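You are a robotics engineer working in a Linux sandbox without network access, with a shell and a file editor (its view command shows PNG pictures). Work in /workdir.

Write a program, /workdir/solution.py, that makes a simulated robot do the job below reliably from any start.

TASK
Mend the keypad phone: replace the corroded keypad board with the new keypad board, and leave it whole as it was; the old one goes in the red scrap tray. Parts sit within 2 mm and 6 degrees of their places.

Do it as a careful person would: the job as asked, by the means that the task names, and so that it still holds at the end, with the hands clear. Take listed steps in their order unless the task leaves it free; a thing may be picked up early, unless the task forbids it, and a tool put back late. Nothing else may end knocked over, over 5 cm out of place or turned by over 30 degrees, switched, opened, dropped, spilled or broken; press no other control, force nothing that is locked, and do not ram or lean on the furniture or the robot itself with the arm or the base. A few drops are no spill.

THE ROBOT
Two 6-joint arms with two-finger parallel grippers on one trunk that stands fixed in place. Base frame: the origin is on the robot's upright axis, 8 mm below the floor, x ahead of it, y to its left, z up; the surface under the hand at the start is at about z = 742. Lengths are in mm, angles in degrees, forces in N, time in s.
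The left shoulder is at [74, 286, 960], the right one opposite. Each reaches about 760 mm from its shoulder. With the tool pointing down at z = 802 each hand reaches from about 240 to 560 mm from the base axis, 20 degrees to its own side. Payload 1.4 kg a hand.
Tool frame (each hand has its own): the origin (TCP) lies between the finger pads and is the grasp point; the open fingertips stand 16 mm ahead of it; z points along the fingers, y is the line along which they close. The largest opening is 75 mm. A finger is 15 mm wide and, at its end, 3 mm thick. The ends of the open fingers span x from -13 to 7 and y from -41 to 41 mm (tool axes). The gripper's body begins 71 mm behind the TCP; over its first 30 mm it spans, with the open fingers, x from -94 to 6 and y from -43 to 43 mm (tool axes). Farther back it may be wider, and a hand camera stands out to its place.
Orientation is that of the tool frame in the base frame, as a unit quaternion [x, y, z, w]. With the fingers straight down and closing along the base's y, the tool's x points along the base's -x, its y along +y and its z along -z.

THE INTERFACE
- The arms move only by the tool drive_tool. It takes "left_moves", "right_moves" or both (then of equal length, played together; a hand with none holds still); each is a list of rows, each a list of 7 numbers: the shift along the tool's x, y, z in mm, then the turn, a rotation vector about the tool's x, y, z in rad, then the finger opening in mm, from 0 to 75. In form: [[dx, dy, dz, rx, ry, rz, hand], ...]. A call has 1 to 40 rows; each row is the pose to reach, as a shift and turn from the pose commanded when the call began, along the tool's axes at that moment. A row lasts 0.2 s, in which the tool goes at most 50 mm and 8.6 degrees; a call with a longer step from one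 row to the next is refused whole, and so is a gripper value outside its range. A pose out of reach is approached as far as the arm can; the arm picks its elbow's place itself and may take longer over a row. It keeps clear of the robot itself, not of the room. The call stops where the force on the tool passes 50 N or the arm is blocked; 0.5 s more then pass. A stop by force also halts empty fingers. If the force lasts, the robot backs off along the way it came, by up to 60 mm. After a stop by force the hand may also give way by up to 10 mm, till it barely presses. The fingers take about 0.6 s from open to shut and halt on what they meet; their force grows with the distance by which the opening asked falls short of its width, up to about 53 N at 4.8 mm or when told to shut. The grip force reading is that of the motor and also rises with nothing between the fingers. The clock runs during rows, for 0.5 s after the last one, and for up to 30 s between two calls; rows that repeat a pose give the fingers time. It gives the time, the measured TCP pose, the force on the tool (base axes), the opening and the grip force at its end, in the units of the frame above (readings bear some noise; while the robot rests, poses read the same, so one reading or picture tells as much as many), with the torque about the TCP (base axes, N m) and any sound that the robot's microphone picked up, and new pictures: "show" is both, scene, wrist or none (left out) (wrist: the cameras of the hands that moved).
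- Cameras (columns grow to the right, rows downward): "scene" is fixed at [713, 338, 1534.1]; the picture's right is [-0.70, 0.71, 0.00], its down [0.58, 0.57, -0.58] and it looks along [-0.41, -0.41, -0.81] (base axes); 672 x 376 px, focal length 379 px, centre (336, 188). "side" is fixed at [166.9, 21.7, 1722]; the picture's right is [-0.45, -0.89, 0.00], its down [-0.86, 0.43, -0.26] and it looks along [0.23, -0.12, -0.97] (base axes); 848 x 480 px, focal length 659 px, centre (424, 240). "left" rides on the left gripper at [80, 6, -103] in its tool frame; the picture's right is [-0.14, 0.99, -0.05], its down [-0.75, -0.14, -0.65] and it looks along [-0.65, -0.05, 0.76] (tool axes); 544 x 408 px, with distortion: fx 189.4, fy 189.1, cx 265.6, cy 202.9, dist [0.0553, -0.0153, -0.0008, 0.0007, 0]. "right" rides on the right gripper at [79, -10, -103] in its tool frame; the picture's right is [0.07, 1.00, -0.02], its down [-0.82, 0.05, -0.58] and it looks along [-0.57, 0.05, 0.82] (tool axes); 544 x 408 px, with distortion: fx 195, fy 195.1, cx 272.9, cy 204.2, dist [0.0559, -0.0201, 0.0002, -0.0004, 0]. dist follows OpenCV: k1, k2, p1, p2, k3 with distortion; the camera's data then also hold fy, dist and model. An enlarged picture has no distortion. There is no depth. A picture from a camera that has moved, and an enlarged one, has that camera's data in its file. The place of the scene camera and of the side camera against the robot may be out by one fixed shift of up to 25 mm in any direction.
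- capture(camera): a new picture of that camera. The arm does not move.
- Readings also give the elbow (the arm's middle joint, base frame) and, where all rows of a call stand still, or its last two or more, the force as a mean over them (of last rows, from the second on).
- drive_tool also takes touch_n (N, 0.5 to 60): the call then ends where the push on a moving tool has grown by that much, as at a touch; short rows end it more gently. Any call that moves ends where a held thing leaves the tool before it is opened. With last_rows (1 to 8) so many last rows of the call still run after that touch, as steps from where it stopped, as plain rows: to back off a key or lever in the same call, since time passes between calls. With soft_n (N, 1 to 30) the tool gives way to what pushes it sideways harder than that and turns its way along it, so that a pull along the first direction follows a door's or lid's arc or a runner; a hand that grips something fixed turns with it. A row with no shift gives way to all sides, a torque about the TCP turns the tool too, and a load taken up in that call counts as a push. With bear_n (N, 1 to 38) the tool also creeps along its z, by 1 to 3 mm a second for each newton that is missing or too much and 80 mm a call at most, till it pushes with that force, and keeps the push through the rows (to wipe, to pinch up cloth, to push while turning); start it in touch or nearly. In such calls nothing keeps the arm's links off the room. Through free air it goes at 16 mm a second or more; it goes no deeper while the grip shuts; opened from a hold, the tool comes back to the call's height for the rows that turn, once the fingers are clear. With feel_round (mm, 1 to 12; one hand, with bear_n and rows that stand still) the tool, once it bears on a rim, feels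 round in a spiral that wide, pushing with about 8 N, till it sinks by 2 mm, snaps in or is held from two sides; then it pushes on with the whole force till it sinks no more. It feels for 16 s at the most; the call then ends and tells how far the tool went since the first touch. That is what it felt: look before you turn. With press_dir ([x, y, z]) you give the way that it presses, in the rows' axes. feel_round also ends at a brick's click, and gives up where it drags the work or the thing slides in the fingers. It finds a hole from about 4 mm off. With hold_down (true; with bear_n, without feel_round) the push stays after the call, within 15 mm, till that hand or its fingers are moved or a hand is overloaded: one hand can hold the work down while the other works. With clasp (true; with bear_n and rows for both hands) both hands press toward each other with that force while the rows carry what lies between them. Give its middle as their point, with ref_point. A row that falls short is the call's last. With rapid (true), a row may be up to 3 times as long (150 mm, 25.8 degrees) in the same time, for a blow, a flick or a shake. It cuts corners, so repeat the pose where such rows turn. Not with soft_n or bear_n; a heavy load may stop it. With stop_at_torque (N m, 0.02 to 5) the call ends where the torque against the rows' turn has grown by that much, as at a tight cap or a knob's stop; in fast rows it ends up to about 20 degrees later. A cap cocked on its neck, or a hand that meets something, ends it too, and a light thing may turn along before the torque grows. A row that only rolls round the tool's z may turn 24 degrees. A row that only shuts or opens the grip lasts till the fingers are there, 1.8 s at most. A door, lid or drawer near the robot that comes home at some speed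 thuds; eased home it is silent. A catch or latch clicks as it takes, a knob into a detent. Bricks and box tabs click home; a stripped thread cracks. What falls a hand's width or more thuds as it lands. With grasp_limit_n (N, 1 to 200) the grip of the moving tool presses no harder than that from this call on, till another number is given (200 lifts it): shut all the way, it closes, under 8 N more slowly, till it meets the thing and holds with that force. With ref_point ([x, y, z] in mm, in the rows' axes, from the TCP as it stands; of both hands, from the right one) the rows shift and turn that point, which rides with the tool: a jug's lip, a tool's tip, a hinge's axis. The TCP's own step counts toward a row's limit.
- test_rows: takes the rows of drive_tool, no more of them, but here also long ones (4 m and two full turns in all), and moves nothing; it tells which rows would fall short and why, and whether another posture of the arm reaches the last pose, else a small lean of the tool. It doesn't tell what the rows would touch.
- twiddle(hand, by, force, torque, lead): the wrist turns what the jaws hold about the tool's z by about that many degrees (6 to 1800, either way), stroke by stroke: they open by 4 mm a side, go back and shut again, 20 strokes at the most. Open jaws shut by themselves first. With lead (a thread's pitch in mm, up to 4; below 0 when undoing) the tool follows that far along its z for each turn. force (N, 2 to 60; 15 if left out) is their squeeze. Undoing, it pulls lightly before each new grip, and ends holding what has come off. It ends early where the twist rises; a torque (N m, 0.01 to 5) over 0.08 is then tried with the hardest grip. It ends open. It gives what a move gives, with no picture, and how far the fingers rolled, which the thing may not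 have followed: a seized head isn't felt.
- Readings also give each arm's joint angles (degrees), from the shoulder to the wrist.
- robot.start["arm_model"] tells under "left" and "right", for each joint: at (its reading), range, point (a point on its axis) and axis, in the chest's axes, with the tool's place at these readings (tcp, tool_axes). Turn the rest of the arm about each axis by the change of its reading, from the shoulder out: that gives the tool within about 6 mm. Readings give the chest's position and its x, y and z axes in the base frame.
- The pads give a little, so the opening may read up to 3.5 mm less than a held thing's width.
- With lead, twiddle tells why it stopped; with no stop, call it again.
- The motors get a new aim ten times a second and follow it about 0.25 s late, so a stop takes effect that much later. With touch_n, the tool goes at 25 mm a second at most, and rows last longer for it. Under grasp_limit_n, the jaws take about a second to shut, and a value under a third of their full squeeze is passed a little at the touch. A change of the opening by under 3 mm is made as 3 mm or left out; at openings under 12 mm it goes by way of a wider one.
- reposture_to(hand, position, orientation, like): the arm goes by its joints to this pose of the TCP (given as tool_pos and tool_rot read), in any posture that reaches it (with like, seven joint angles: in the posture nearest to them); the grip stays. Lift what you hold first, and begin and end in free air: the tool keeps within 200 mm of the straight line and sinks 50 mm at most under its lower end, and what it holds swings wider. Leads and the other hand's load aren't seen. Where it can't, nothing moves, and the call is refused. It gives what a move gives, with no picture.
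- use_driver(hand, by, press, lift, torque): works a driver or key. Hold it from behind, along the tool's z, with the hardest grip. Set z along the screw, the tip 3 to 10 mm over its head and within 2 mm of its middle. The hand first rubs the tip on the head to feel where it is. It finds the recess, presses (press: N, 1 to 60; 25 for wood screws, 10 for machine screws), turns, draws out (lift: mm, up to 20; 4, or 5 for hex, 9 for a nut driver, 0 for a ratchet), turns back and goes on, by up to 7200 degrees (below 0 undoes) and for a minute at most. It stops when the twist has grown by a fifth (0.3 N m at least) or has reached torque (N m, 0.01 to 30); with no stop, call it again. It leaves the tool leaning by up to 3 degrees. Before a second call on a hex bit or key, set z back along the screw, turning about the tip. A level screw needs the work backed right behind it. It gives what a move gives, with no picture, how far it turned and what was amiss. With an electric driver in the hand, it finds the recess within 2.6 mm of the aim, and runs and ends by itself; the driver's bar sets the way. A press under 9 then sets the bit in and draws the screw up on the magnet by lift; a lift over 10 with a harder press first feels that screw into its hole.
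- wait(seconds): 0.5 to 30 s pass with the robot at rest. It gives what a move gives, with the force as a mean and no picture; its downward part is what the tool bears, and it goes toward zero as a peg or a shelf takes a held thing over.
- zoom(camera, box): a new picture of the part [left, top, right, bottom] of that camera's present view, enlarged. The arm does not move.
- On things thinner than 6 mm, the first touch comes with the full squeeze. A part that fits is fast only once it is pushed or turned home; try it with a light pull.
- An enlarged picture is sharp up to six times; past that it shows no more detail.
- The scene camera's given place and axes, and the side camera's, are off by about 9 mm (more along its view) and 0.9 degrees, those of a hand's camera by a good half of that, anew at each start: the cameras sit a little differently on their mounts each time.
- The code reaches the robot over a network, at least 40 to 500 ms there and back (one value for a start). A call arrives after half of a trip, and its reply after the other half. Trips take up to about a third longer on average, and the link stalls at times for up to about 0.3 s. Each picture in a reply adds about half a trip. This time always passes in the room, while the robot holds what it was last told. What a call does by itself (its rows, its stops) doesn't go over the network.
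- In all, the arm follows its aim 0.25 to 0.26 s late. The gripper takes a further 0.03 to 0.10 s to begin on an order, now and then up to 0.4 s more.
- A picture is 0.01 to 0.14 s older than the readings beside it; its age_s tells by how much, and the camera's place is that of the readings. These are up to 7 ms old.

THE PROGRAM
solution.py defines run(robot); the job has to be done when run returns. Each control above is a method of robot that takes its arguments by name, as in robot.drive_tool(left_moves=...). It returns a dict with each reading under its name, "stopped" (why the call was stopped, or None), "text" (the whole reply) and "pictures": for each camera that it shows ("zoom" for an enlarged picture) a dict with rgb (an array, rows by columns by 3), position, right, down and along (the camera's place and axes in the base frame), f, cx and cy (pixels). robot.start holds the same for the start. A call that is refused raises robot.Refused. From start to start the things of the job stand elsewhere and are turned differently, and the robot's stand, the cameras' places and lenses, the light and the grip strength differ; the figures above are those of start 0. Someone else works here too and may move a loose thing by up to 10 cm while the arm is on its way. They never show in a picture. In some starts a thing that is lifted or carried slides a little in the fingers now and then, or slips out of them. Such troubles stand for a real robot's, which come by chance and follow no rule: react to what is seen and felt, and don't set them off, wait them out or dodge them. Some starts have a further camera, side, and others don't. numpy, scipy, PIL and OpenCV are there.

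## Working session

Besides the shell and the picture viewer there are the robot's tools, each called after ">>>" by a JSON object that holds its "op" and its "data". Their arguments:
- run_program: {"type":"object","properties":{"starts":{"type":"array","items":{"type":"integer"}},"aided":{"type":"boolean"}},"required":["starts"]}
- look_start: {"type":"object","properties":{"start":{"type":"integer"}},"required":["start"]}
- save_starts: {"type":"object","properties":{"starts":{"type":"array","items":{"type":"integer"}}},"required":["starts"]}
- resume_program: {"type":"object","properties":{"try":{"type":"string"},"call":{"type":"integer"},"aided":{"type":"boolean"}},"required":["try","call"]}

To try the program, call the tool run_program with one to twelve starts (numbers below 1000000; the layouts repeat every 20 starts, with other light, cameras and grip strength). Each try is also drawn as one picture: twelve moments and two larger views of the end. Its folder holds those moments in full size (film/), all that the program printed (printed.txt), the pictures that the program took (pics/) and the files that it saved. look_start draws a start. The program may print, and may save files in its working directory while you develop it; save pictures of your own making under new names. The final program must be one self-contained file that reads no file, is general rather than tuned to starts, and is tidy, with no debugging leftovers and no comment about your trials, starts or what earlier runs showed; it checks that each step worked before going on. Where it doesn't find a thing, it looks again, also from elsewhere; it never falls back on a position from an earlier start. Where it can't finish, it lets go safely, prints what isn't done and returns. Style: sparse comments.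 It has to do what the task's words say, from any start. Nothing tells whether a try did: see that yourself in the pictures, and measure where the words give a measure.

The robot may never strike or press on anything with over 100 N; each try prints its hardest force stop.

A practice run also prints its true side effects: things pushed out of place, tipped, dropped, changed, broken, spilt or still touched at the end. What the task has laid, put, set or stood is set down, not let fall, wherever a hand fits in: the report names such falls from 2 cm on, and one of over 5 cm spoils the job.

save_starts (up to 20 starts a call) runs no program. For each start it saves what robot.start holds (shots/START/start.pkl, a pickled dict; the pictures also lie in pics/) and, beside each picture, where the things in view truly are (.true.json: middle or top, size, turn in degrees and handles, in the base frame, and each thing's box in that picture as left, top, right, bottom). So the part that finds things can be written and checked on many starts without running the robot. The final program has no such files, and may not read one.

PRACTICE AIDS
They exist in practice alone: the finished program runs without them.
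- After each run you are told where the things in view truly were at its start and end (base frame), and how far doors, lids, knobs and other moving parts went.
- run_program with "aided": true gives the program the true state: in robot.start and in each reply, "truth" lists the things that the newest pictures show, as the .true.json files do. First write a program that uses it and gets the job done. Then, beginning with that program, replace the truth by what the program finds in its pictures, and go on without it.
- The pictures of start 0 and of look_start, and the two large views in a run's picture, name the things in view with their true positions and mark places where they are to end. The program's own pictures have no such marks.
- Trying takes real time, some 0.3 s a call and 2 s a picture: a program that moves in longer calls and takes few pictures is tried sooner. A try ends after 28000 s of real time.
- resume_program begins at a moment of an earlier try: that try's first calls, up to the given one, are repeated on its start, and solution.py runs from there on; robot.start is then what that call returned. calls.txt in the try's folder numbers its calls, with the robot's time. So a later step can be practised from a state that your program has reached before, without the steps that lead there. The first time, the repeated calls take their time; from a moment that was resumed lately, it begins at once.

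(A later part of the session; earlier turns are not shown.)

View /workdir/view/a.png

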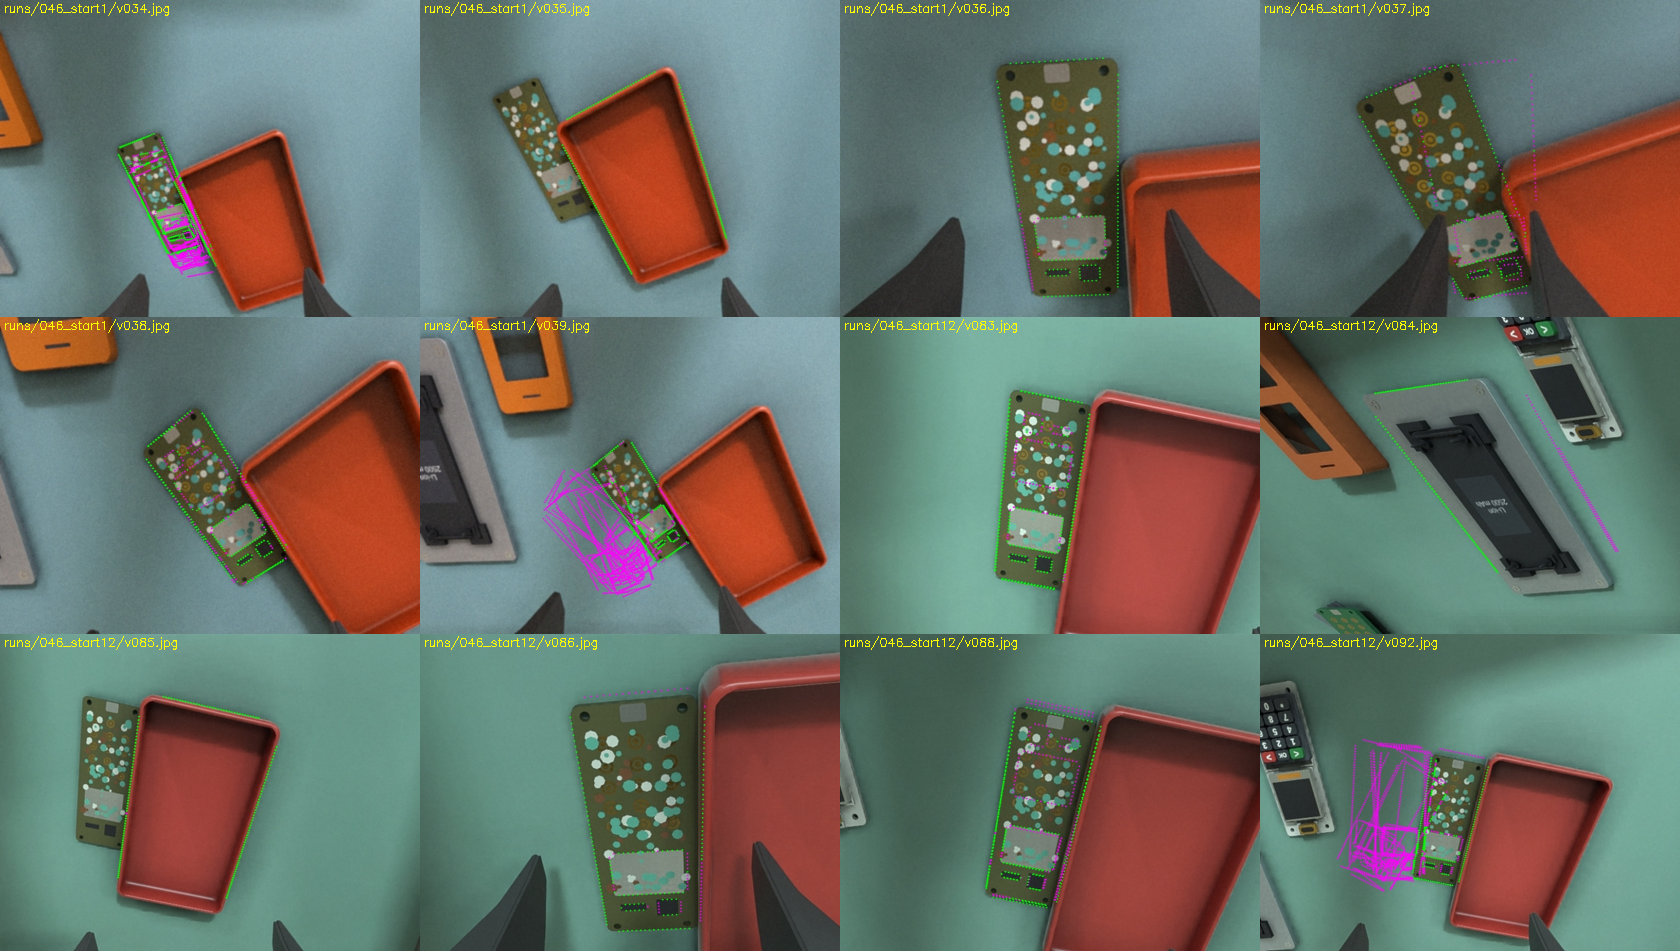

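```bash
cd /workdir && ls && wc -l src/*.py && cat mk.sh && cat st.sh
```

```text
CM.pkl
F.pkl
P.pkl
TB.pkl
an6.py
an7.py
ba.py
bak
bev.py
dev.py
drop.py
drop2.py
drop3.py
e1.py
e2.py
e3.py
e4.py
e5.py
e6.py
e7.py
e8.py
e_.py
ed.py
final.py
fm.py
fr.py
frameT.pkl
grips.py
kin.py
lay.py
lib0.py
lib1.py
lp.py
mk.sh
mock.py
mont.py
old
p1.py
pics
rect0.py
rid.py
rid2.py
runs
sc.py
shots
shp.py
solution.py
src
st.sh
start0
t1.py
t2.py
t3.py
two.py
two2.py
two3.py
two4.py
two5.py
two6.py
two7.py
view
x0.py
x1.py
x2.py
x3.py
x4.py
x5.py
   94 src/a_geom.py
  123 src/b_shapes.py
  180 src/c_vision.py
  225 src/d_hand.py
  336 src/e_eyes.py
  422 src/f_job.py
 1380 total
#!/bin/sh
cd /workdir; cat src/*.py > final.py; if [ "$1" = f ]; then cp final.py solution.py; else cat final.py dev.py > solution.py; fi; python3 -c "import solution"
#!/bin/sh
# short status of a run: ./st.sh 025
for d in /workdir/runs/$1_*; do echo "== $(basename $d) $(grep -h '^   !!' $d/printed.txt | awk '{print $4"@"$2}' | grep -v None | tr '\n' ' ') $(grep -h '^END' $d/printed.txt)"; grep -h "^DROP\|^FOUND\|^Snag\|^Not done\|^The phone\|Error\|^CRASH" $d/printed.txt | grep -v "let go" | cut -c1-120 | uniq -c; done
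```

```bash
cd /workdir && cat src/f_job.py
```

```text
# ---------------------------------------------------------------- the repair

# Ways for both hands to be at the phone with 1 to 2 cm between them: the lean of the hand that
# pulls the cover, then the direction, lean and roll of the hand that holds the phone down.
STANCES = ((0, 60, 55, 100), (0, 62, 48, 121), (-6, 68, 44, 128), (-12, 68, 40, 121), (10, 60, 58, 100), (10, 62, 52, 114),
           (-12, 74, 42, 135), (-12, 83, 44, 142), (20, 56, 60, 98), (-12, 88, 44, 149))
HOLD_DOWN = np.array([2.5, 0, -14])  # N


class Repair(Bench):

    # -------- planning

    def serves(self, part, place, hand, lean, flip):
        tools = [as_lying(place) @ grasp_pose(part.tip + z, lean, flip) for z in (40, -5)]
        in_view = (tools[0] @ hand.eye)[0, 3] > SHELF[0]
        return in_view and (lean >= 30 or self.clear_of_leaflet(tools[1])) and all(map(hand.reaches, tools))

    def grasps(self, part, place):
        options = product(LEANS, self.nearer_first(place), (0, 180))
        return [(hand, lean, flip) for lean, hand, flip in options if self.serves(part, place, hand, lean, flip)]

    def route(self, part, goals):
        """A grasp, and either a goal or a spot from which the part can be taken anew, turned or by the other hand."""
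        takes = self.grasps(part, part.pose)
        for grasp, goal in product(takes, goals):
            if self.serves(part, goal, *grasp):
                return grasp, goal, True
        gives = [grasp for goal in goals for grasp in self.grasps(part, goal)]
        between = flat(*(part.pose[:2, 3] + goals[0][:2, 3]) / 2)
        for n in (2, 8):
            for spot in self.spots(part, between, (0, 180, 90, -90, 60, -120, 120, -60) if takes and gives else ()):
                grasp = next((g for g in takes[:n] if self.serves(part, spot, *g)), None)
                if grasp and any(self.serves(part, spot @ flat(yaw=-6), *g) and self.serves(part, spot @ flat(yaw=6), *g) for g in gives[:n]):
                    return grasp, spot, False
        raise Trouble(f"no way is found to carry the {part.name}")

    # -------- taking

    def hover(self, hand, part, tool):
        """Brings the tool to a pose that is given in the part's axes."""
        for _ in range(4):
            self.travel(hand, as_lying(part.pose) @ tool, settle=True)
            if not self.look(hand, part):
                raise Trouble(f"the {part.name} isn't where it was")
            target = as_lying(part.pose) @ tool
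            if apart(hand.tool, target) < 3 and abs(gap(hand.tool, target)[5]) < 3:
                break

    def straddle(self, hand, part, grasp):
        """Brings the open fingers down on both sides of the part, closer to it where room is short."""
        def target(above=0.0):
            return as_lying(part.pose) @ raised(grasp, above)

        on_table = part.tip < 0 and not self.is_seated(part)
        for play in (20, 6) if tilt_of(part.pose) < 6 else (6,):
            hand.opening = min(75, part.size[1] + 20)
            self.hover(hand, part, raised(grasp, part.size[2] - part.tip + 22))
            hand.opening = min(hand.opening, part.size[1] * self.scale + play)
            halt = 6 if play > 6 else part.size[2] - part.tip + 4
            hand.go(target(halt), step=8, settle=True)
            if not self.look(hand, part) or apart(hand.tool, target(halt)) > 6:
                raise Trouble(f"the {part.name} isn't where it was")
            for _ in range(3):
                hand.go(target(halt), target(-part.misses * on_table), step=8, settle=True, shake=play == 6, touching=on_table)
                short, halt = hand.tool[2, 3] - target()[2, 3], 0
                if on_table or abs(short) < 0.8:
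                    break
            if part.tip + short < part.size[2] + (2 if play == 6 else -0.7):
                return
            hand.go(target(short + 15), step=8)
        raise Trouble(f"the fingers don't get down beside the {part.name}")

    def obstacle(self, part):
        """What has to be slid away before the fingers have room: the part itself, a neighbour, or None."""
        body, fingers = (apply(part.pose, part.outline(margin)) for margin in ((0, 0), (12 - part.hi[0], 12)))
        near = [thing for thing in self.besides(part) if thing.covers(fingers)]
        if near and tilt_of(part.pose) < 6 and not any(thing.covers(body, -7) for thing in self.besides(part)):
            return part
        if near and part.misses > 1 and not self.is_seated(part) and not self.rest.covers(part.pose[:3, 3], -30):
            return next((thing for thing in near if thing in self.parts and not (thing.lost or self.is_seated(thing))), part)
        return None

    def way_out(self, part):
        """The shift along the table that best frees a part. From the tray's rim it leads into the tray."""
        def crowding(shift):
            return sum(thing.covers(room + shift * k) for thing in self.besides(part) for k in (0.5, 1)) + 0.3 * np.linalg.norm(shift)

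        if self.tray.covers(part.pose[:3, 3]):
            return (self.tray.pose - part.pose)[:3, 3] * (0.7, 0.7, 0)
        room = apply(part.pose, part.outline((4, 24)))
        return min(grid(range(-55, 56, 10), range(-55, 56, 10), [0]), key=crowding)

    def slide(self, part, shift):
        """Draws a part along with the fingertips on its top."""
        hand, lean, flip = self.route(part, [part.pose])[0]
        touch = grasp_pose(part.size[2] + (10 if part.riders else 0), lean, flip)
        hand.opening = 75
        self.hover(hand, part, raised(touch, 22))
        hand.fingers(part.size[1] - 13)
        pressed = as_lying(part.pose) @ raised(touch, -7)
        lag = 12 * shift / np.linalg.norm(shift)
        hand.go(pressed, pose(shift + lag) @ pressed, step=3, touching=True)
        part.pose, part.lost = hand.tool @ inv(touch), True
        hand.go(hand.tool, raised(hand.tool, 25), step=8, settle=True)
        self.look(hand, part)

    def pinch(self, hand, part):
        hand.fingers(0, grasp_limit_n=part.squeeze)
        if abs(hand.width - part.size[1] * self.scale + 0.5) > 2:
            raise Trouble(f"the grip on the {part.name} is {hand.width:.1f} mm wide")
        hand.held, hand.grip = part, inv(hand.tool) @ part.pose

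    def pick(self, part, hand, lean, flip):
        try:
            self.straddle(hand, part, grasp_pose(part.tip, lean, flip))
            self.pinch(hand, part)
        except Trouble:
            part.misses += 1
            raise
        part.misses = 0
        self.lift(hand)

    def lift(self, hand):
        """Raises what the hand holds until it is seen at carrying height."""
        part = hand.held
        part.pose = hand.tool @ hand.grip
        inside = self.seat(part)[2, 3] + part.entry - part.pose[2, 3]
        if inside > 0 and apart(part.pose, self.seat(part)) < 10:
            hand.go(raised(hand.tool, inside), step=1.5, shake=True, touching=True)
        for _ in range(3):
            hand.go(raised(hand.tool, max(0, self.carry_height(part) - (hand.tool @ hand.grip)[2, 3])), step=8, settle=True)
            self.look(hand, anchoring=False)
            if part.pose[2, 3] > self.carry_height(part) - 3:
                return
        raise Trouble(f"the {part.name} doesn't rise")

    # -------- putting

    def release(self, hand):
        part, hand.held = hand.held, None
        if part:
            part.pose = hand.tool @ hand.grip
        hand.fingers(hand.width + 12)
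        start = hand.tool
        hand.go(raised(start, max(self.table + 70 - start[2, 3], 10)), step=10, settle=True)
        if part and not self.look(hand, part):
            raise Trouble(f"the {part.name} isn't seen where it was put")

    def set_down(self, hand, goal):
        """Lowers what the hand holds until the arm is borne up, and lets go."""
        target = goal @ inv(hand.grip)
        for depth in (2, 6, 10, 14, 18, 22):
            short = hand.go(raised(target, -depth), step=5, settle=True, touching=True)
            if short > 2.5:
                break
        if not 2.5 < short < 16:
            raise Trouble(f"the {hand.held.name} doesn't come to rest at the height expected")
        hand.go(raised(target, short - depth - 1), touching=True, settle=True)
        self.release(hand)

    def put_on_table(self, hand, goal):
        self.travel(hand, raised(goal, 18) @ inv(hand.grip), settle=True)
        self.look(hand)
        self.set_down(hand, goal)

    def aside(self, part, side=0, turns=(0,)):
        """Free spots for a part, first those on the robot's side of the lane along which things are carried."""
        near = self.holder.pose @ flat(-95, self.local(part.pose)[1] + 5 * side)
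        near[0, 3] = max(near[0, 3], SHELF[0] + 112)
        return self.spots(part, near, yaw_of(inv(self.holder.pose) @ part.pose) + np.array(turns))

    def put_aside(self, hand, _=None):
        part = hand.held
        part.pose = hand.tool @ hand.grip
        for reserve, turns in ((18, (0,)), (3, (0, 45, -45, 90, -90))):
            for spot in self.aside(part, hand.side, turns):
                tools = (flat(x, 0, z) @ spot @ inv(hand.grip) for x in (-reserve, reserve) for z in (-8, 40))
                if all(map(hand.reaches, tools)) and self.grasps(part, spot):
                    self.put_on_table(hand, spot)
                    return
        raise Trouble(f"there is no room for the {part.name} on the table")

    def tray_places(self):
        return [raised(self.tray.pose, 3.5) @ flat(yaw=flip) for flip in (0, 180)]

    def put_in_tray(self, hand, goal):
        part = hand.held
        for _ in range(4):
            self.travel(hand, flat(-30, 0, 38) @ goal @ inv(hand.grip), settle=True)
            if not self.look(hand, self.tray) and not self.spot(hand, self.tray):
                raise Trouble("the tray isn't where it was")
            goal = min(self.tray_places(), key=lambda T: abs(wrap(yaw_of(T) - yaw_of(part.pose))))
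            if part.off(goal)[0] < 45:
                hand.go(raised(goal, 32) @ inv(hand.grip), step=10, settle=True)
                self.set_down(hand, goal)
                return
        raise Trouble("the hand doesn't get over the tray")

    def put_in_phone(self, hand, goal, entry=None):
        part = hand.held
        entry = entry or part.entry
        self.travel(hand, raised(goal, entry + 4) @ inv(hand.grip), settle=True)
        for _ in range(4):
            self.look(hand)
            for _ in range(5):
                hand.go(raised(goal, entry - 2) @ inv(hand.grip), settle=True)
                self.look(hand)
                if part.off(goal)[0] < 0.8:
                    break
            hand.go(raised(goal, -1) @ inv(hand.grip), step=1.2, shake=True, touching=True)
            self.look(hand)
            if self.is_seated(part):
                self.release(hand)
                return
            hand.go(raised(goal, entry + 2) @ inv(hand.grip), step=2, shake=True)
        raise Trouble(f"the {part.name} doesn't go into its place")

    # -------- the cover's snap fit

    def stance(self):
        for reserve, (lean, direction, slant, roll), hand in product((15, 4, -8, -25), STANCES, self.nearer_first(self.holder.pose)):
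            helper = self.other(hand)
            grasp = flat(40 * self.scale) @ grasp_pose(self.cover.tip, lean)
            thumb = (self.holder.pose @ flat(-28, 0, 25, -direction * helper.side) @ pose(turn=(0, -slant, 0))
                     @ flat(yaw=roll * helper.side) @ DOWN @ flat(z=-FINGERTIP[2]))
            if (all(hand.reaches(raised(self.seat(self.cover) @ grasp, z)) for z in (0, 35)) and helper.reaches(self.over(helper, thumb))
                    and helper.reaches(thumb) and helper.reaches(flat(-reserve) @ thumb, HOLD_DOWN)):
                return hand, grasp, thumb
        hand, lean, _ = self.route(self.cover, [self.cover.pose])[0]
        return hand, grasp_pose(self.cover.tip, lean), None

    def over(self, helper, thumb):
        return pose(self.holder.pose[:3, :3] @ (-4, 22 * helper.side, 26)) @ thumb

    @contextmanager
    def held_down(self, helper, thumb):
        """The other hand keeps the phone in its holder, through the cover's keypad window."""
        beside = self.holder.pose @ flat(-10, 170 * helper.side) @ grasp_pose(115, 10)
        over = self.over(helper, thumb)
        helper.opening = 0
        try:
            helper.go(beside, over, settle=True)
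            self.anchor(helper, self.picture(helper, [(self.holder, self.holder.pose)], 10))
            helper.go(raised(thumb, 8), step=10, settle=True)
            if apart(helper.tool, thumb) > 6:
                raise Trouble("the other hand doesn't get over the phone")
            helper.go(raised(thumb, -1), step=4, touching=True)
            helper.bear(HOLD_DOWN * next((k for k in (1, 0.8, 0.6, 0.4) if helper.reaches(helper.tool, HOLD_DOWN * k)), 0.2))
            yield
        finally:
            with suppress(Trouble):
                helper.bear(0)
            helper.go(raised(helper.tool, 10), over, beside)
            helper.opening = 75
            self.park(helper)

    def keys_came_along(self, hand):
        lift = self.cover.pose[2, 3] - self.seat(self.cover)[2, 3]
        guess = raised(self.cover.pose @ inv(self.seat(self.cover)) @ self.seat(self.keypad), -lift / 2)
        T, quality = fit(self.last_picture, np.array(call_keys_shape()), scaled(inv(hand.camera) @ guess, 1 / self.scale), 6,
                         slack=(10, 10, 20, 0.5, 0.5, 3))
        return quality > 0.3 and (hand.camera @ scaled(T, self.scale))[2, 3] > guess[2, 3]

    def pull_cover(self):
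        """Rocks the cover off the back shell, which may sit looser in the holder than the cover does on it."""
        hand, grasp, thumb = self.stance()
        self.straddle(hand, self.cover, grasp)
        hand.fingers(self.cover.size[1] + 8)
        with nullcontext() if thumb is None else self.held_down(self.other(hand), thumb):
            self.pinch(hand, self.cover)
            seat, grasp = self.cover.pose, inv(hand.grip)
            for pull in range(6, 70, 4):
                hand.go(*(seat @ pose((0, 0, pull), (roll, 0, 0)) @ grasp for roll in (2.5, 2.5, -2.5, -2.5, 0)), step=6, touching=True)
                if (hand.tool @ hand.grip)[2, 3] > seat[2, 3] + 3:
                    break
            hand.go(raised(seat, 6) @ grasp, step=4, touching=True)
        for _ in range(2):
            hand.go(raised(seat, 10) @ inv(hand.grip), step=2, shake=True, touching=True)
            self.look(hand)
            if self.cover.pose[2, 3] > seat[2, 3] + 6:
                break
        else:
            hand.go(hand.tool, settle=True, touching=True)
            self.release(hand)
            raise Trouble("the cover doesn't come loose")
        if self.keys_came_along(hand):
            self.put_in_phone(hand, self.seat(self.cover), 9)
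            self.press_cover()
            raise Trouble("the phone came out with its cover")
        self.lift(hand)
        return hand

    def press_cover(self):
        """Presses on the cover's rim until it sits as low as it does when snapped home."""
        hand = self.nearer_first(self.holder.pose)[0]
        seat = self.seat(self.cover)
        top = seat @ flat(4) @ grasp_pose(self.cover.size[2] * self.scale, self.upright(hand) or 0)
        for force in (16, 26, 36, 42, 42):
            hand.opening = 40 * self.scale
            self.travel(hand, raised(top, 8), settle=True)
            self.look(hand, self.cover)
            hand.go(raised(top, 3), settle=True)
            hand.go(raised(top, -2), step=3, settle=True, touching=True)
            hand.bear((0, 0, -force))
            hand.bear(0)
            hand.go(raised(top, 12), step=6, settle=True)
            hand.fingers(75)
            if self.look(hand, self.cover) and self.is_seated(self.cover) and gap(seat, self.cover.pose)[2] < 0.55:
                return
        raise Trouble("the cover doesn't snap home")

    # -------- the steps

    def is_seated(self, part):
        sideways, height = part.off(self.seat(part))
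        return sideways < (2.2 if part in self.parts else 2.8) and height < (4 if part is self.cover else 2.7)

    def is_aside(self, part):
        return tilt_of(part.pose) < 4 and not any(thing.covers(apply(part.pose, part.outline()), 5) for thing in self.besides(part))

    def is_scrapped(self, part):
        outline = apply(inv(self.tray.pose) @ part.pose, corners(part.lo, part.hi))
        return np.all(np.abs(outline[:, :2]) < self.tray.hi[:2] + 3) and tilt_of(part.pose) < 9 and outline[:, 2].mean() < 17

    def move(self, part, done, goals, put):
        while True:
            for thing in (part, self.tray):
                if thing.lost:
                    self.search(thing)
            if done(part):
                return
            self.moves_left -= 1
            if self.moves_left < 0:
                raise Trouble(f"the {part.name} doesn't get to its place")
            obstacle = self.obstacle(part)
            if obstacle:
                self.slide(obstacle, self.way_out(obstacle))
                part.misses, part.lost = 0, True
            elif part is self.cover and self.is_seated(part):
                self.put_aside(self.pull_cover())
            else:
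                grasp, goal, direct = self.route(part, goals())
                self.pick(part, *grasp)
                (put if direct else self.put_on_table)(grasp[0], goal)

    def take_off(self, part):
        self.move(part, self.is_aside, lambda: list(islice(self.aside(part), 20)) or [part.pose], self.put_aside)

    def scrap(self, part):
        self.tray.lost = True
        self.move(part, self.is_scrapped, self.tray_places, self.put_in_tray)

    def install(self, part):
        self.move(part, self.is_seated, lambda: [self.seat(part)], self.put_in_phone)

    def check_riders(self):
        """The keypad, the display and the earpiece lie loose on the frame."""
        hand, lean, _ = self.route(self.frame, [self.frame.pose])[0]
        hand.opening = 75
        self.hover(hand, self.frame, grasp_pose(35, lean))
        for rider in self.frame.riders:
            if rider.pose is None:
                rider.pose = self.seat(rider)
                self.look(hand, rider)
        for rider in self.frame.riders:
            self.install(rider)

    def empty_hands(self):
        """Sets down whatever is still held."""
        for hand in self.hands:
            hand.note(self.robot.wait(seconds=0.5))
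            part = hand.held
            if hand.load.any():
                hand.bear(0)
            if part and abs(hand.width - part.size[1] * self.scale) > 4:
                part.pose, part.lost, hand.held = hand.tool @ hand.grip, True, None
            elif part:
                with suppress(Trouble):
                    self.put_aside(hand)
            if hand.held:
                with suppress(Trouble):
                    hand.go(raised(hand.tool, self.table - (hand.tool @ hand.grip)[2, 3]), step=4, touching=True)
            if hand.opening == 0:
                with suppress(Trouble):
                    self.release(hand)

    def attempt(self, step, *parts):
        self.moves_left = 14
        for tries_left in reversed(range(9)):
            try:
                return step(*parts)
            except Trouble as trouble:
                print(f"Snag: {trouble}.")
                self.empty_hands()
                if not tries_left:
                    raise

    def mend(self):
        steps = [("finding the things", self.survey),
                 ("taking the cover off", self.take_off, self.cover),
                 ("taking the frame out", self.take_off, self.frame),
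                 ("putting the corroded board in the tray", self.scrap, self.old),
                 ("fitting the new board", self.install, self.new),
                 ("putting the frame back", self.install, self.frame),
                 ("having the small parts in their places", self.check_riders),
                 ("putting the cover back", self.install, self.cover),
                 ("pressing the cover home", self.press_cover)]
        try:
            while steps:
                self.attempt(*steps[0][1:])
                steps.pop(0)
            print("The phone is mended and the corroded board is in the scrap tray.")
        except Trouble:
            print("Not done: " + ", ".join(step[0] for step in steps) + ".")
        for hand in self.hands:
            with suppress(Trouble):
                self.park(hand)


def run(robot):
    Repair(robot).mend()
```

```bash
cd /workdir && cat src/a_geom.py src/b_shapes.py src/c_vision.py
```

```text
"""Replace the keypad board of the phone. Lengths are in mm, poses are 4 x 4 matrices."""
from contextlib import contextmanager, nullcontext, suppress
from itertools import islice, product

import cv2
import numpy as np
from scipy.optimize import least_squares
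from scipy.spatial.transform import Rotation


class Trouble(Exception):
    pass


# ---------------------------------------------------------------- geometry

def pose(p=(0, 0, 0), turn=(0, 0, 0)):
    T = np.eye(4)
    T[:3, :3] = cv2.Rodrigues(np.radians(turn))[0]
    T[:3, 3] = p
    return T


def flat(x=0.0, y=0.0, z=0.0, yaw=0.0):
    return pose((x, y, z), (0, 0, yaw))


def raised(T, by):
    return flat(z=by) @ T


def inv(T):
    out = np.eye(4)
    out[:3, :3] = T[:3, :3].T
    out[:3, 3] = -T[:3, :3].T @ T[:3, 3]
    return out


def apply(T, P):
    return np.asarray(P, float) @ T[:3, :3].T + T[:3, 3]


def scaled(T, factor):
    out = T.copy()
    out[:3, 3] *= factor
    return out


def rotvec(T):
    return Rotation.from_matrix(T[:3, :3]).as_rotvec()


def yaw_of(T):
    return np.degrees(np.arctan2(T[1, 0], T[0, 0]))


def tilt_of(T):
    return np.degrees(np.arccos(np.clip(T[2, 2], -1, 1)))


def levelled(T):
    return flat(*T[:3, 3], yaw_of(T))


def as_lying(T):
    return levelled(T) if tilt_of(T) < 3 else T


def wrap(angle):
    return (angle + 180) % 360 - 180


def gap(A, B):
    """Shift (mm) and turn (degrees) that lead from A to B, in A's axes."""
    D = inv(A) @ B
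    return np.r_[D[:3, 3], np.degrees(rotvec(D))]


def nudged(T, d):
    return T @ pose(d[:3], d[3:])


def apart(A, B):
    return np.linalg.norm(A[:2, 3] - B[:2, 3])


def corners(lo, hi):
    return np.array(list(product(*zip(lo, hi))), float)


def grid(*axes):
    return np.stack(np.meshgrid(*axes), -1).reshape(-1, len(axes))


# ---------------------------------------------------------------- what the things look like
# A shape is a table of edge points: place, tangent, outward normal, height of the wall below, tone.
# A tone weighs log R, G, B and strong redness so that the inside of the edge scores higher than the outside.
# Sizes are nominal, x points to the display end; the true scale is measured at run time.

DARK = (-1 / 3, -1 / 3, -1 / 3, 0)
PALE = (1, 0, 0, -1)
GREY = (1.4, -0.8, -0.6, -3)
RED = (1, -0.7, -0.3, 0)
ORANGE = (0.8, -0.3, -0.5, 0)
GOLD = (0.7, 0, -0.7, 0)
GREEN = (-0.4, 1.2, -0.8, 0)
OLIVE = (0.3, 0.85, -1, -1.5)


def line(a, b, z, tone, wall=0.0, step=2.0):
    a, d = np.array(a, float), np.subtract(b, a)
    n = max(1, round(np.linalg.norm(d) / step))
    tx, ty = d / np.linalg.norm(d)
    return [[*(a + d * (i + 0.5) / n), z, tx, ty, 0, ty, -tx, 0, wall, *tone] for i in range(n)]


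def rect(x0, x1, y0, y1, z, tone, wall=0.0, r=1.0, step=2.0):
    sides = [((x0 + r, y0), (x1 - r, y0)), ((x1, y0 + r), (x1, y1 - r)),
             ((x1 - r, y1), (x0 + r, y1)), ((x0, y1 - r), (x0, y0 + r))]
    return [row for a, b in sides for row in line(a, b, z, tone, wall, step)]


def disc(x, y, r, z, tone, n):
    turns = np.arange(n) * 2 * np.pi / n
    return [[x + r * c, y + r * s, z, -s, c, 0, c, s, 0, 0, *tone] for c, s in zip(np.cos(turns), np.sin(turns))]


def mirrored(rows):
    return [np.multiply(row, [sx, sy, 1] * 3 + [1] * 5) for row in rows for sx in (1, -1) for sy in (1, -1)]


def holder_shape():
    bracket = [((65, 14), (65, 31)), ((64, 32.15), (47, 32.15)), ((45.85, 31), (45.85, 27.5)), ((60.5, 13), (64, 13))]
    quarter = [row for a, b in bracket for row in line(a, b, 5.1, DARK, 5.1, 1)]
    quarter += line((42, 26), (0, 26), 6, DARK, 6, 3) + line((58.9, 0), (58.9, 11), 6, DARK, 6)
    return rect(-85.15, 85.15, -50.2, 50.2, 0, GREY, r=6, step=3) + mirrored(quarter)


def cover_shape():
    window = np.negative(ORANGE)
    return (rect(-59, 59, -26, 26, 18.1, ORANGE, 18.1, 7) + rect(-44.15, -2.45, -18, 18, 18.1, window, r=3)
            + rect(7.75, 40.55, -16.2, 16.2, 18.1, window, r=2))


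def frame_shape():
    return rect(-56.25, 56.25, -22.35, 22.35, 3.4, PALE, 3.4, 4.5, 1.5) + mirrored(disc(51, 16.4, 1.65, 3.4, DARK, 10))


def call_keys_shape():
    return rect(12.4, 19.6, 6.3, 16.9, 9.7, GREEN, r=1.5, step=0.7) + rect(12.4, 19.6, -16.9, -6.3, 9.7, RED, r=1.5, step=0.7)


def keypad_shape():
    return rect(-22.3, 22.3, -19.25, 19.25, 6.6, DARK, 6.6, 10) + call_keys_shape()


def display_shape():
    return rect(-12.9, 18, -15.9, 15.9, 6.1, DARK) + rect(-18.25, -14.35, -9.7, 9.7, 6.1, ORANGE)


def earpiece_shape():
    return rect(-4.15, 4.15, -8.05, 8.05, 6.3, GOLD, 5.2, 2.5, 0.5)


def board_shape(tone, pads=False):
    rows = rect(-54.2, 54.2, -21.3, 21.3, 3.2, tone, 3.2, 4)
    for patch in ((7.6, 31, -15.6, 15.6), (34.75, 44.5, 2.9, 12.6), (36.7, 40.6, -13.6, -1.9)):
        rows += rect(*patch, 3.35, np.negative(tone))
    for i, j in product(range(5 * pads), (-1, 0, 1)):
        rows += disc(-40.63 + 8.7 * i, 11.6 * j, 2.96, 3.35, RED, 4)
    return rows


def tray_shape():
    """Without the far end, so that it fits trays of any length."""
    return [row for a, b in (((-65, -48), (60, -48)), ((60, 48), (-65, 48)), ((-77, 36), (-77, -36)))
            for row in line(a, b, 24, RED, 24)]


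def finger_shape(opening):
    outline = np.array([(-40, 1.46, -25.8), (-6, -0.16, 14.1), (7, 0, 15.1), (7, 2.93, 16.2),
                        (7.6, 7.58, -12.2), (7.6, 17.58, -36)]) + (0, opening / 2, 0)
    normals = [(0, -1, 0), (0, -1, 0), (1, 0, 1), (0, 1, 0), (0, 1, 0)]
    rows = [[*(a + (b - a) * (i + 1) / (n + 1)), *((b - a) / np.linalg.norm(b - a)), *normal, 0, *DARK]
            for a, b, normal, n in zip(outline, outline[1:], normals, (16, 8, 6, 14, 10)) for i in range(n)]
    return np.vstack([rows, np.multiply(rows, [1, -1, 1] * 3 + [1] * 5)])


class Thing:
    """Its origin is the middle of its underside. seat: (x, z) of its place in the holder, or on the frame.
    tip: height of the fingertips when it is gripped. entry: how far over its seat it is free of the phone."""

    def __init__(self, name, shape, size, tone=None, seat=(0, 0), tip=0.0, entry=0.0, squeeze=15, riders=()):
        self.name, self.shape, self.size, self.tone = name, np.array(shape), np.array(size, float), tone
        self.seat, self.tip, self.entry, self.squeeze, self.riders = flat(seat[0], 0, seat[1]), tip, entry, squeeze, riders
        self.lo, self.hi = self.size * (-0.5, -0.5, 0), self.size * (0.5, 0.5, 1)
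        self.pose, self.lost, self.misses = None, False, 0

    def with_riders(self):
        return np.vstack([self.shape] + [r.shape + np.r_[r.seat[:3, 3], np.zeros(11)] for r in self.riders])

    def outline(self, margin=(0, 0)):
        """Points all over its underside, in its own axes."""
        x, y = self.hi[:2] + margin
        return grid(np.linspace(-x, x, 15), np.linspace(-y, y, 9), [0])

    def covers(self, P, margin=0):
        """How many of these points lie over or under it."""
        return np.all(np.abs(apply(inv(self.pose), P)[..., :2]) < self.hi[:2] + margin, axis=-1).sum()

    def off(self, goal):
        """How far its corners are from where they would be at the goal: sideways and in height."""
        C = corners(self.lo, self.hi)[::2]
        d = apply(inv(goal) @ self.pose, C) - C
        return np.linalg.norm(d[:, :2], axis=1).max(), np.abs(d[:, 2]).max()


# ---------------------------------------------------------------- pictures

def shades(rgb):
    log = np.log(rgb + 14)
    return np.concatenate([log, np.maximum(log[..., :1] - log[..., 1:2] - 0.25, 0)], -1)


class Picture:
    def __init__(self, data):
        self.rgb = np.ascontiguousarray(data["rgb"])
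        self.h, self.w = self.rgb.shape[:2]
        self.f = np.array([data["f"], data.get("fy", data["f"])])
        self.c = np.array([data["cx"], data["cy"]]) - 0.5
        self.dist = data.get("dist")
        self.pose = pose(data["position"])
        self.pose[:3, :3] = Rotation.from_matrix(np.c_[data["right"], data["down"], data["along"]]).as_matrix()
        self.smooth = cv2.GaussianBlur(self.rgb.astype(np.float32), (0, 0), 0.7)
        self.hidden = np.zeros((self.h, self.w), np.uint8)

    def project(self, P):
        xy = P[..., :2] / np.maximum(P[..., 2:], 1.0)
        if self.dist is not None:
            r2 = np.minimum((xy ** 2).sum(-1, keepdims=True), 3.3)
            xy = xy * (1 + self.dist[0] * r2 + self.dist[1] * r2 ** 2)
        return xy * self.f + self.c

    def sample(self, uv):
        return cv2.remap(self.smooth, uv.astype(np.float32), None, cv2.INTER_LINEAR, borderMode=cv2.BORDER_REPLICATE)

    def shows(self, uv):
        u, v = np.moveaxis(np.round(np.clip(uv, -9, 9999)).astype(int), -1, 0)
        inside = (u > 2) & (v > 2) & (u < self.w - 3) & (v < self.h - 3)
        return inside & (self.hidden[np.clip(v, 0, self.h - 1), np.clip(u, 0, self.w - 1)] == 0)

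    def hide(self, P):
        hull = cv2.convexHull(np.clip(self.project(P), -9999, 9999).astype(np.int32))
        cv2.fillConvexPoly(self.hidden, hull, 1)

    def colours(self, P):
        """The shades at a 2-d array of points in the room, and whether they are in view."""
        uv = self.project(apply(inv(self.pose), P))
        return shades(self.sample(uv)), self.shows(uv)


def blobs(pic, thing, table):
    """Poses of the patches on the table that have the thing's tone and size, the likeliest first."""
    cell, x0, y0 = 2.5, 50, -750
    X, Y = np.meshgrid(np.arange(x0, 800, cell), np.arange(y0, -y0, cell))
    colour, seen = pic.colours(np.stack([X, Y, np.full(X.shape, table + 6 + thing.size[2] / 2)], -1))
    if not seen.any():
        return []
    tone = colour @ thing.tone
    found = []
    for level in np.arange(np.percentile(tone[seen], 15), tone[seen].max(), 0.06):
        mask = cv2.morphologyEx(((tone > level) & seen).astype(np.uint8), cv2.MORPH_CLOSE, np.ones((3, 3), np.uint8))
        for contour in cv2.findContours(mask, cv2.RETR_LIST, cv2.CHAIN_APPROX_SIMPLE)[0]:
            (u, v), (a, b), yaw = cv2.minAreaRect(contour)
            ratio = (np.array([max(a, b), min(a, b)]) + 1) * cell / (np.sort(thing.size[:2])[::-1] + 0.4 * thing.size[2])
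            fill = -cv2.contourArea(contour, True) / (a * b + 1)
            if 0.75 < ratio[0] < 1.25 and 0.7 < ratio[1] < 1.45 and fill > 0.45:
                found.append((np.abs(np.log(ratio)) @ (2, 1) - fill, x0 + u * cell, y0 + v * cell, yaw + 90 * (a < b)))
    poses = []
    for _, x, y, yaw in sorted(found):
        T = flat(x, y, table + 6, yaw)
        if all(apart(T, other) > 12 for other in poses):
            poses.append(T)
    return poses[:4]


def looks_corroded(pic, T):
    """A sound board is much greener than its metal shield, a corroded one isn't."""
    places = [grid(np.linspace(*xs, 8), (-y, y), [3.2]) for xs, y in (((-45, 0), 19), ((10, 28), 9))]
    base, shield = np.median(pic.colours(apply(T, places))[0] @ (-1, 1, 0, 0), axis=1)
    return base - shield < 0.22


def shows_grille(pic, T):
    """The earpiece is plain gold but for the dark grille in its top."""
    places = [grid((-0.5, 0.5, 1.5), (-y, y), [6.3]) for y in (3, 7)]
    middle, rim = np.median(pic.colours(apply(T, places))[0][..., 0], axis=1)
    return rim - middle > 0.3


def behind_box(P, T, lo, hi):
    """Which points (camera frame) a box with pose T hides."""
    eye = inv(T)[:3, 3]
    ray = apply(inv(T), P) - eye
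    ray[np.abs(ray) < 1e-9] = 1e-9
    a, b = (lo - eye) / ray, (hi - eye) / ray
    enter = np.minimum(a, b).max(1)
    return (enter < np.maximum(a, b).min(1)) & (enter < 1)


class Edges:
    """The edge points of a shape that a picture should show, and where they are found in it."""

    def __init__(self, pic, shape, T, boxes):
        eye = inv(T)[:3, 3]
        P = shape[:, 0:3].copy()
        wall_seen = ((eye - P) * shape[:, 6:9]).sum(1) > 0
        P[wall_seen, 2] -= shape[wall_seen, 9]
        C = apply(T, P)
        ok = pic.shows(pic.project(C)) & (C[:, 2] > 20)
        for box in boxes(T):
            ok &= ~behind_box(C, *box)
        self.pic, self.P, self.rows = pic, P[ok], shape[ok]
        self.uv = pic.project(C[ok])
        along = pic.project(apply(T, self.P + 0.1 * self.rows[:, 3:6])) - self.uv
        outward = pic.project(apply(T, self.P + 0.1 * self.rows[:, 6:9])) - self.uv
        self.along = along / (np.linalg.norm(along, axis=1, keepdims=True) + 1e-12)
        normal = self.along[:, ::-1] * (1, -1)
        self.normal = normal * np.where((normal * outward).sum(1) < 0, -1, 1)[:, None]

    def profile(self, reach):
        """Along each normal: the offsets, the contrast in the edge's tone, and the plain slope."""
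        s = np.arange(-reach - 1.5, reach + 1.51, 0.5)
        uv = self.uv[:, None] + self.normal[:, None] * s[:, None]
        rgb = sum(self.pic.sample(uv + k * self.along[:, None]) for k in (-1.5, 0, 1.5)) / 3
        tone = (shades(rgb) * self.rows[:, None, 10:]).sum(-1)
        slope = np.linalg.norm(rgb[:, 1:-5] + rgb[:, 2:-4] - rgb[:, 4:-2] - rgb[:, 5:-1], axis=-1)
        return s[3:-3], tone[:, :-6] - tone[:, 6:], slope

    def match(self, reach):
        s, contrast, slope = self.profile(reach)
        rows = np.arange(len(slope))
        k = (np.sqrt(np.clip(contrast, 0, None)) * np.exp(-0.7 * (s / reach) ** 2)).argmax(1)
        j = np.clip((slope * (np.abs(s - s[k][:, None]) < 1.1)).argmax(1), 1, len(s) - 2)
        a, b, c = slope[rows, j - 1], slope[rows, j], slope[rows, j + 1]
        offset = s[j] + 0.5 * np.clip((a - c) / np.minimum(2 * (a - 2 * b + c), -1e-6), -1, 1)
        self.target = self.uv + self.normal * offset[:, None]
        self.weight = np.clip((contrast[rows, k] - 0.04) / 0.08, 0, 1) * (k > 0) * (k < len(s) - 1)

    def misfit(self, T):
        return ((self.pic.project(apply(T, self.P)) - self.target) * self.normal).sum(1)

    def jacobian(self, T):
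        moved = [self.pic.project(apply(nudged(T, d), self.P)) - self.uv for d in np.eye(6) * 0.01]
        return (np.array(moved) * self.normal).sum(-1).T * 100


def coarse_fit(pic, shape, T, reach, boxes, turning):
    """The best of many shifts and turns of the shape, by the votes of its edge points."""
    e = Edges(pic, shape, T, boxes)
    if len(e.P) < 16:
        return T
    per_mm = pic.f[0] / np.linalg.norm(T[:3, 3])
    s, contrast, _ = e.profile(np.ceil(2.2 * reach * per_mm))
    width = int(reach * per_mm / 6) * 2 + 1
    votes = cv2.blur(cv2.dilate(np.clip(contrast, 0, 0.3).astype(np.float32), np.ones((1, width), np.uint8)), (width, 1))
    eye = inv(T)[:3, 3]
    ways = np.array([[1, 0, 0, 0, 0, 0], [0, 1, 0, 0, 0, 0], [*eye / np.linalg.norm(eye), 0, 0, 0], [0, 0, 0, 0, 0, 0.7 * turning]])
    steps = grid(*[np.linspace(-reach, reach, n) for n in ((13, 13, 3, 7) if turning else (17, 17, 9, 1))]) @ ways
    k = np.clip(np.rint(2 * (steps @ e.jacobian(T).T - s[0])).astype(int), 0, len(s) - 1)
    score = votes[np.arange(len(e.P)), k].mean(1) - 0.002 * np.linalg.norm(steps, axis=1) / reach
    return nudged(T, steps[score.argmax()])


def fit(pic, shape, T, reach, boxes=lambda T: [], slack=(10, 10, 10, 5, 5, 8)):
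    """The pose of a shape in the camera's frame, and the share of its edge points that agree with it.
    boxes gives, for a pose of the shape, what may stand in front of it."""
    prior = T
    while reach > 1.5:
        T = coarse_fit(pic, shape, T, reach, boxes, slack[5] > 2)
        reach /= 2.2
    for span, noise in ((7, 2.5), (5, 1.5), (4, 0.9), (3, 0.6), (3, 0.5)):
        e = Edges(pic, shape, T, boxes)
        if len(e.P) < max(16, 0.15 * len(shape)):
            return prior, 0.0
        e.match(span)
        J = e.jacobian(T)
        hold = (3 * noise / np.array(slack, float)) ** 2
        for _ in range(4):
            r = e.misfit(T)
            JW = J.T * (e.weight / (1 + (r / noise) ** 2))
            T = nudged(T, -np.linalg.solve(JW @ J + np.diag(hold), JW @ r + hold * gap(prior, T)))
    good = (np.abs(r) < 1.2) & (e.weight > 0)
    lengthwise = np.abs(e.rows[:, 6]) < 0.7
    return T, min((good[some].sum() + 1) / (some.sum() + 2) for some in (lengthwise, ~lengthwise))
```

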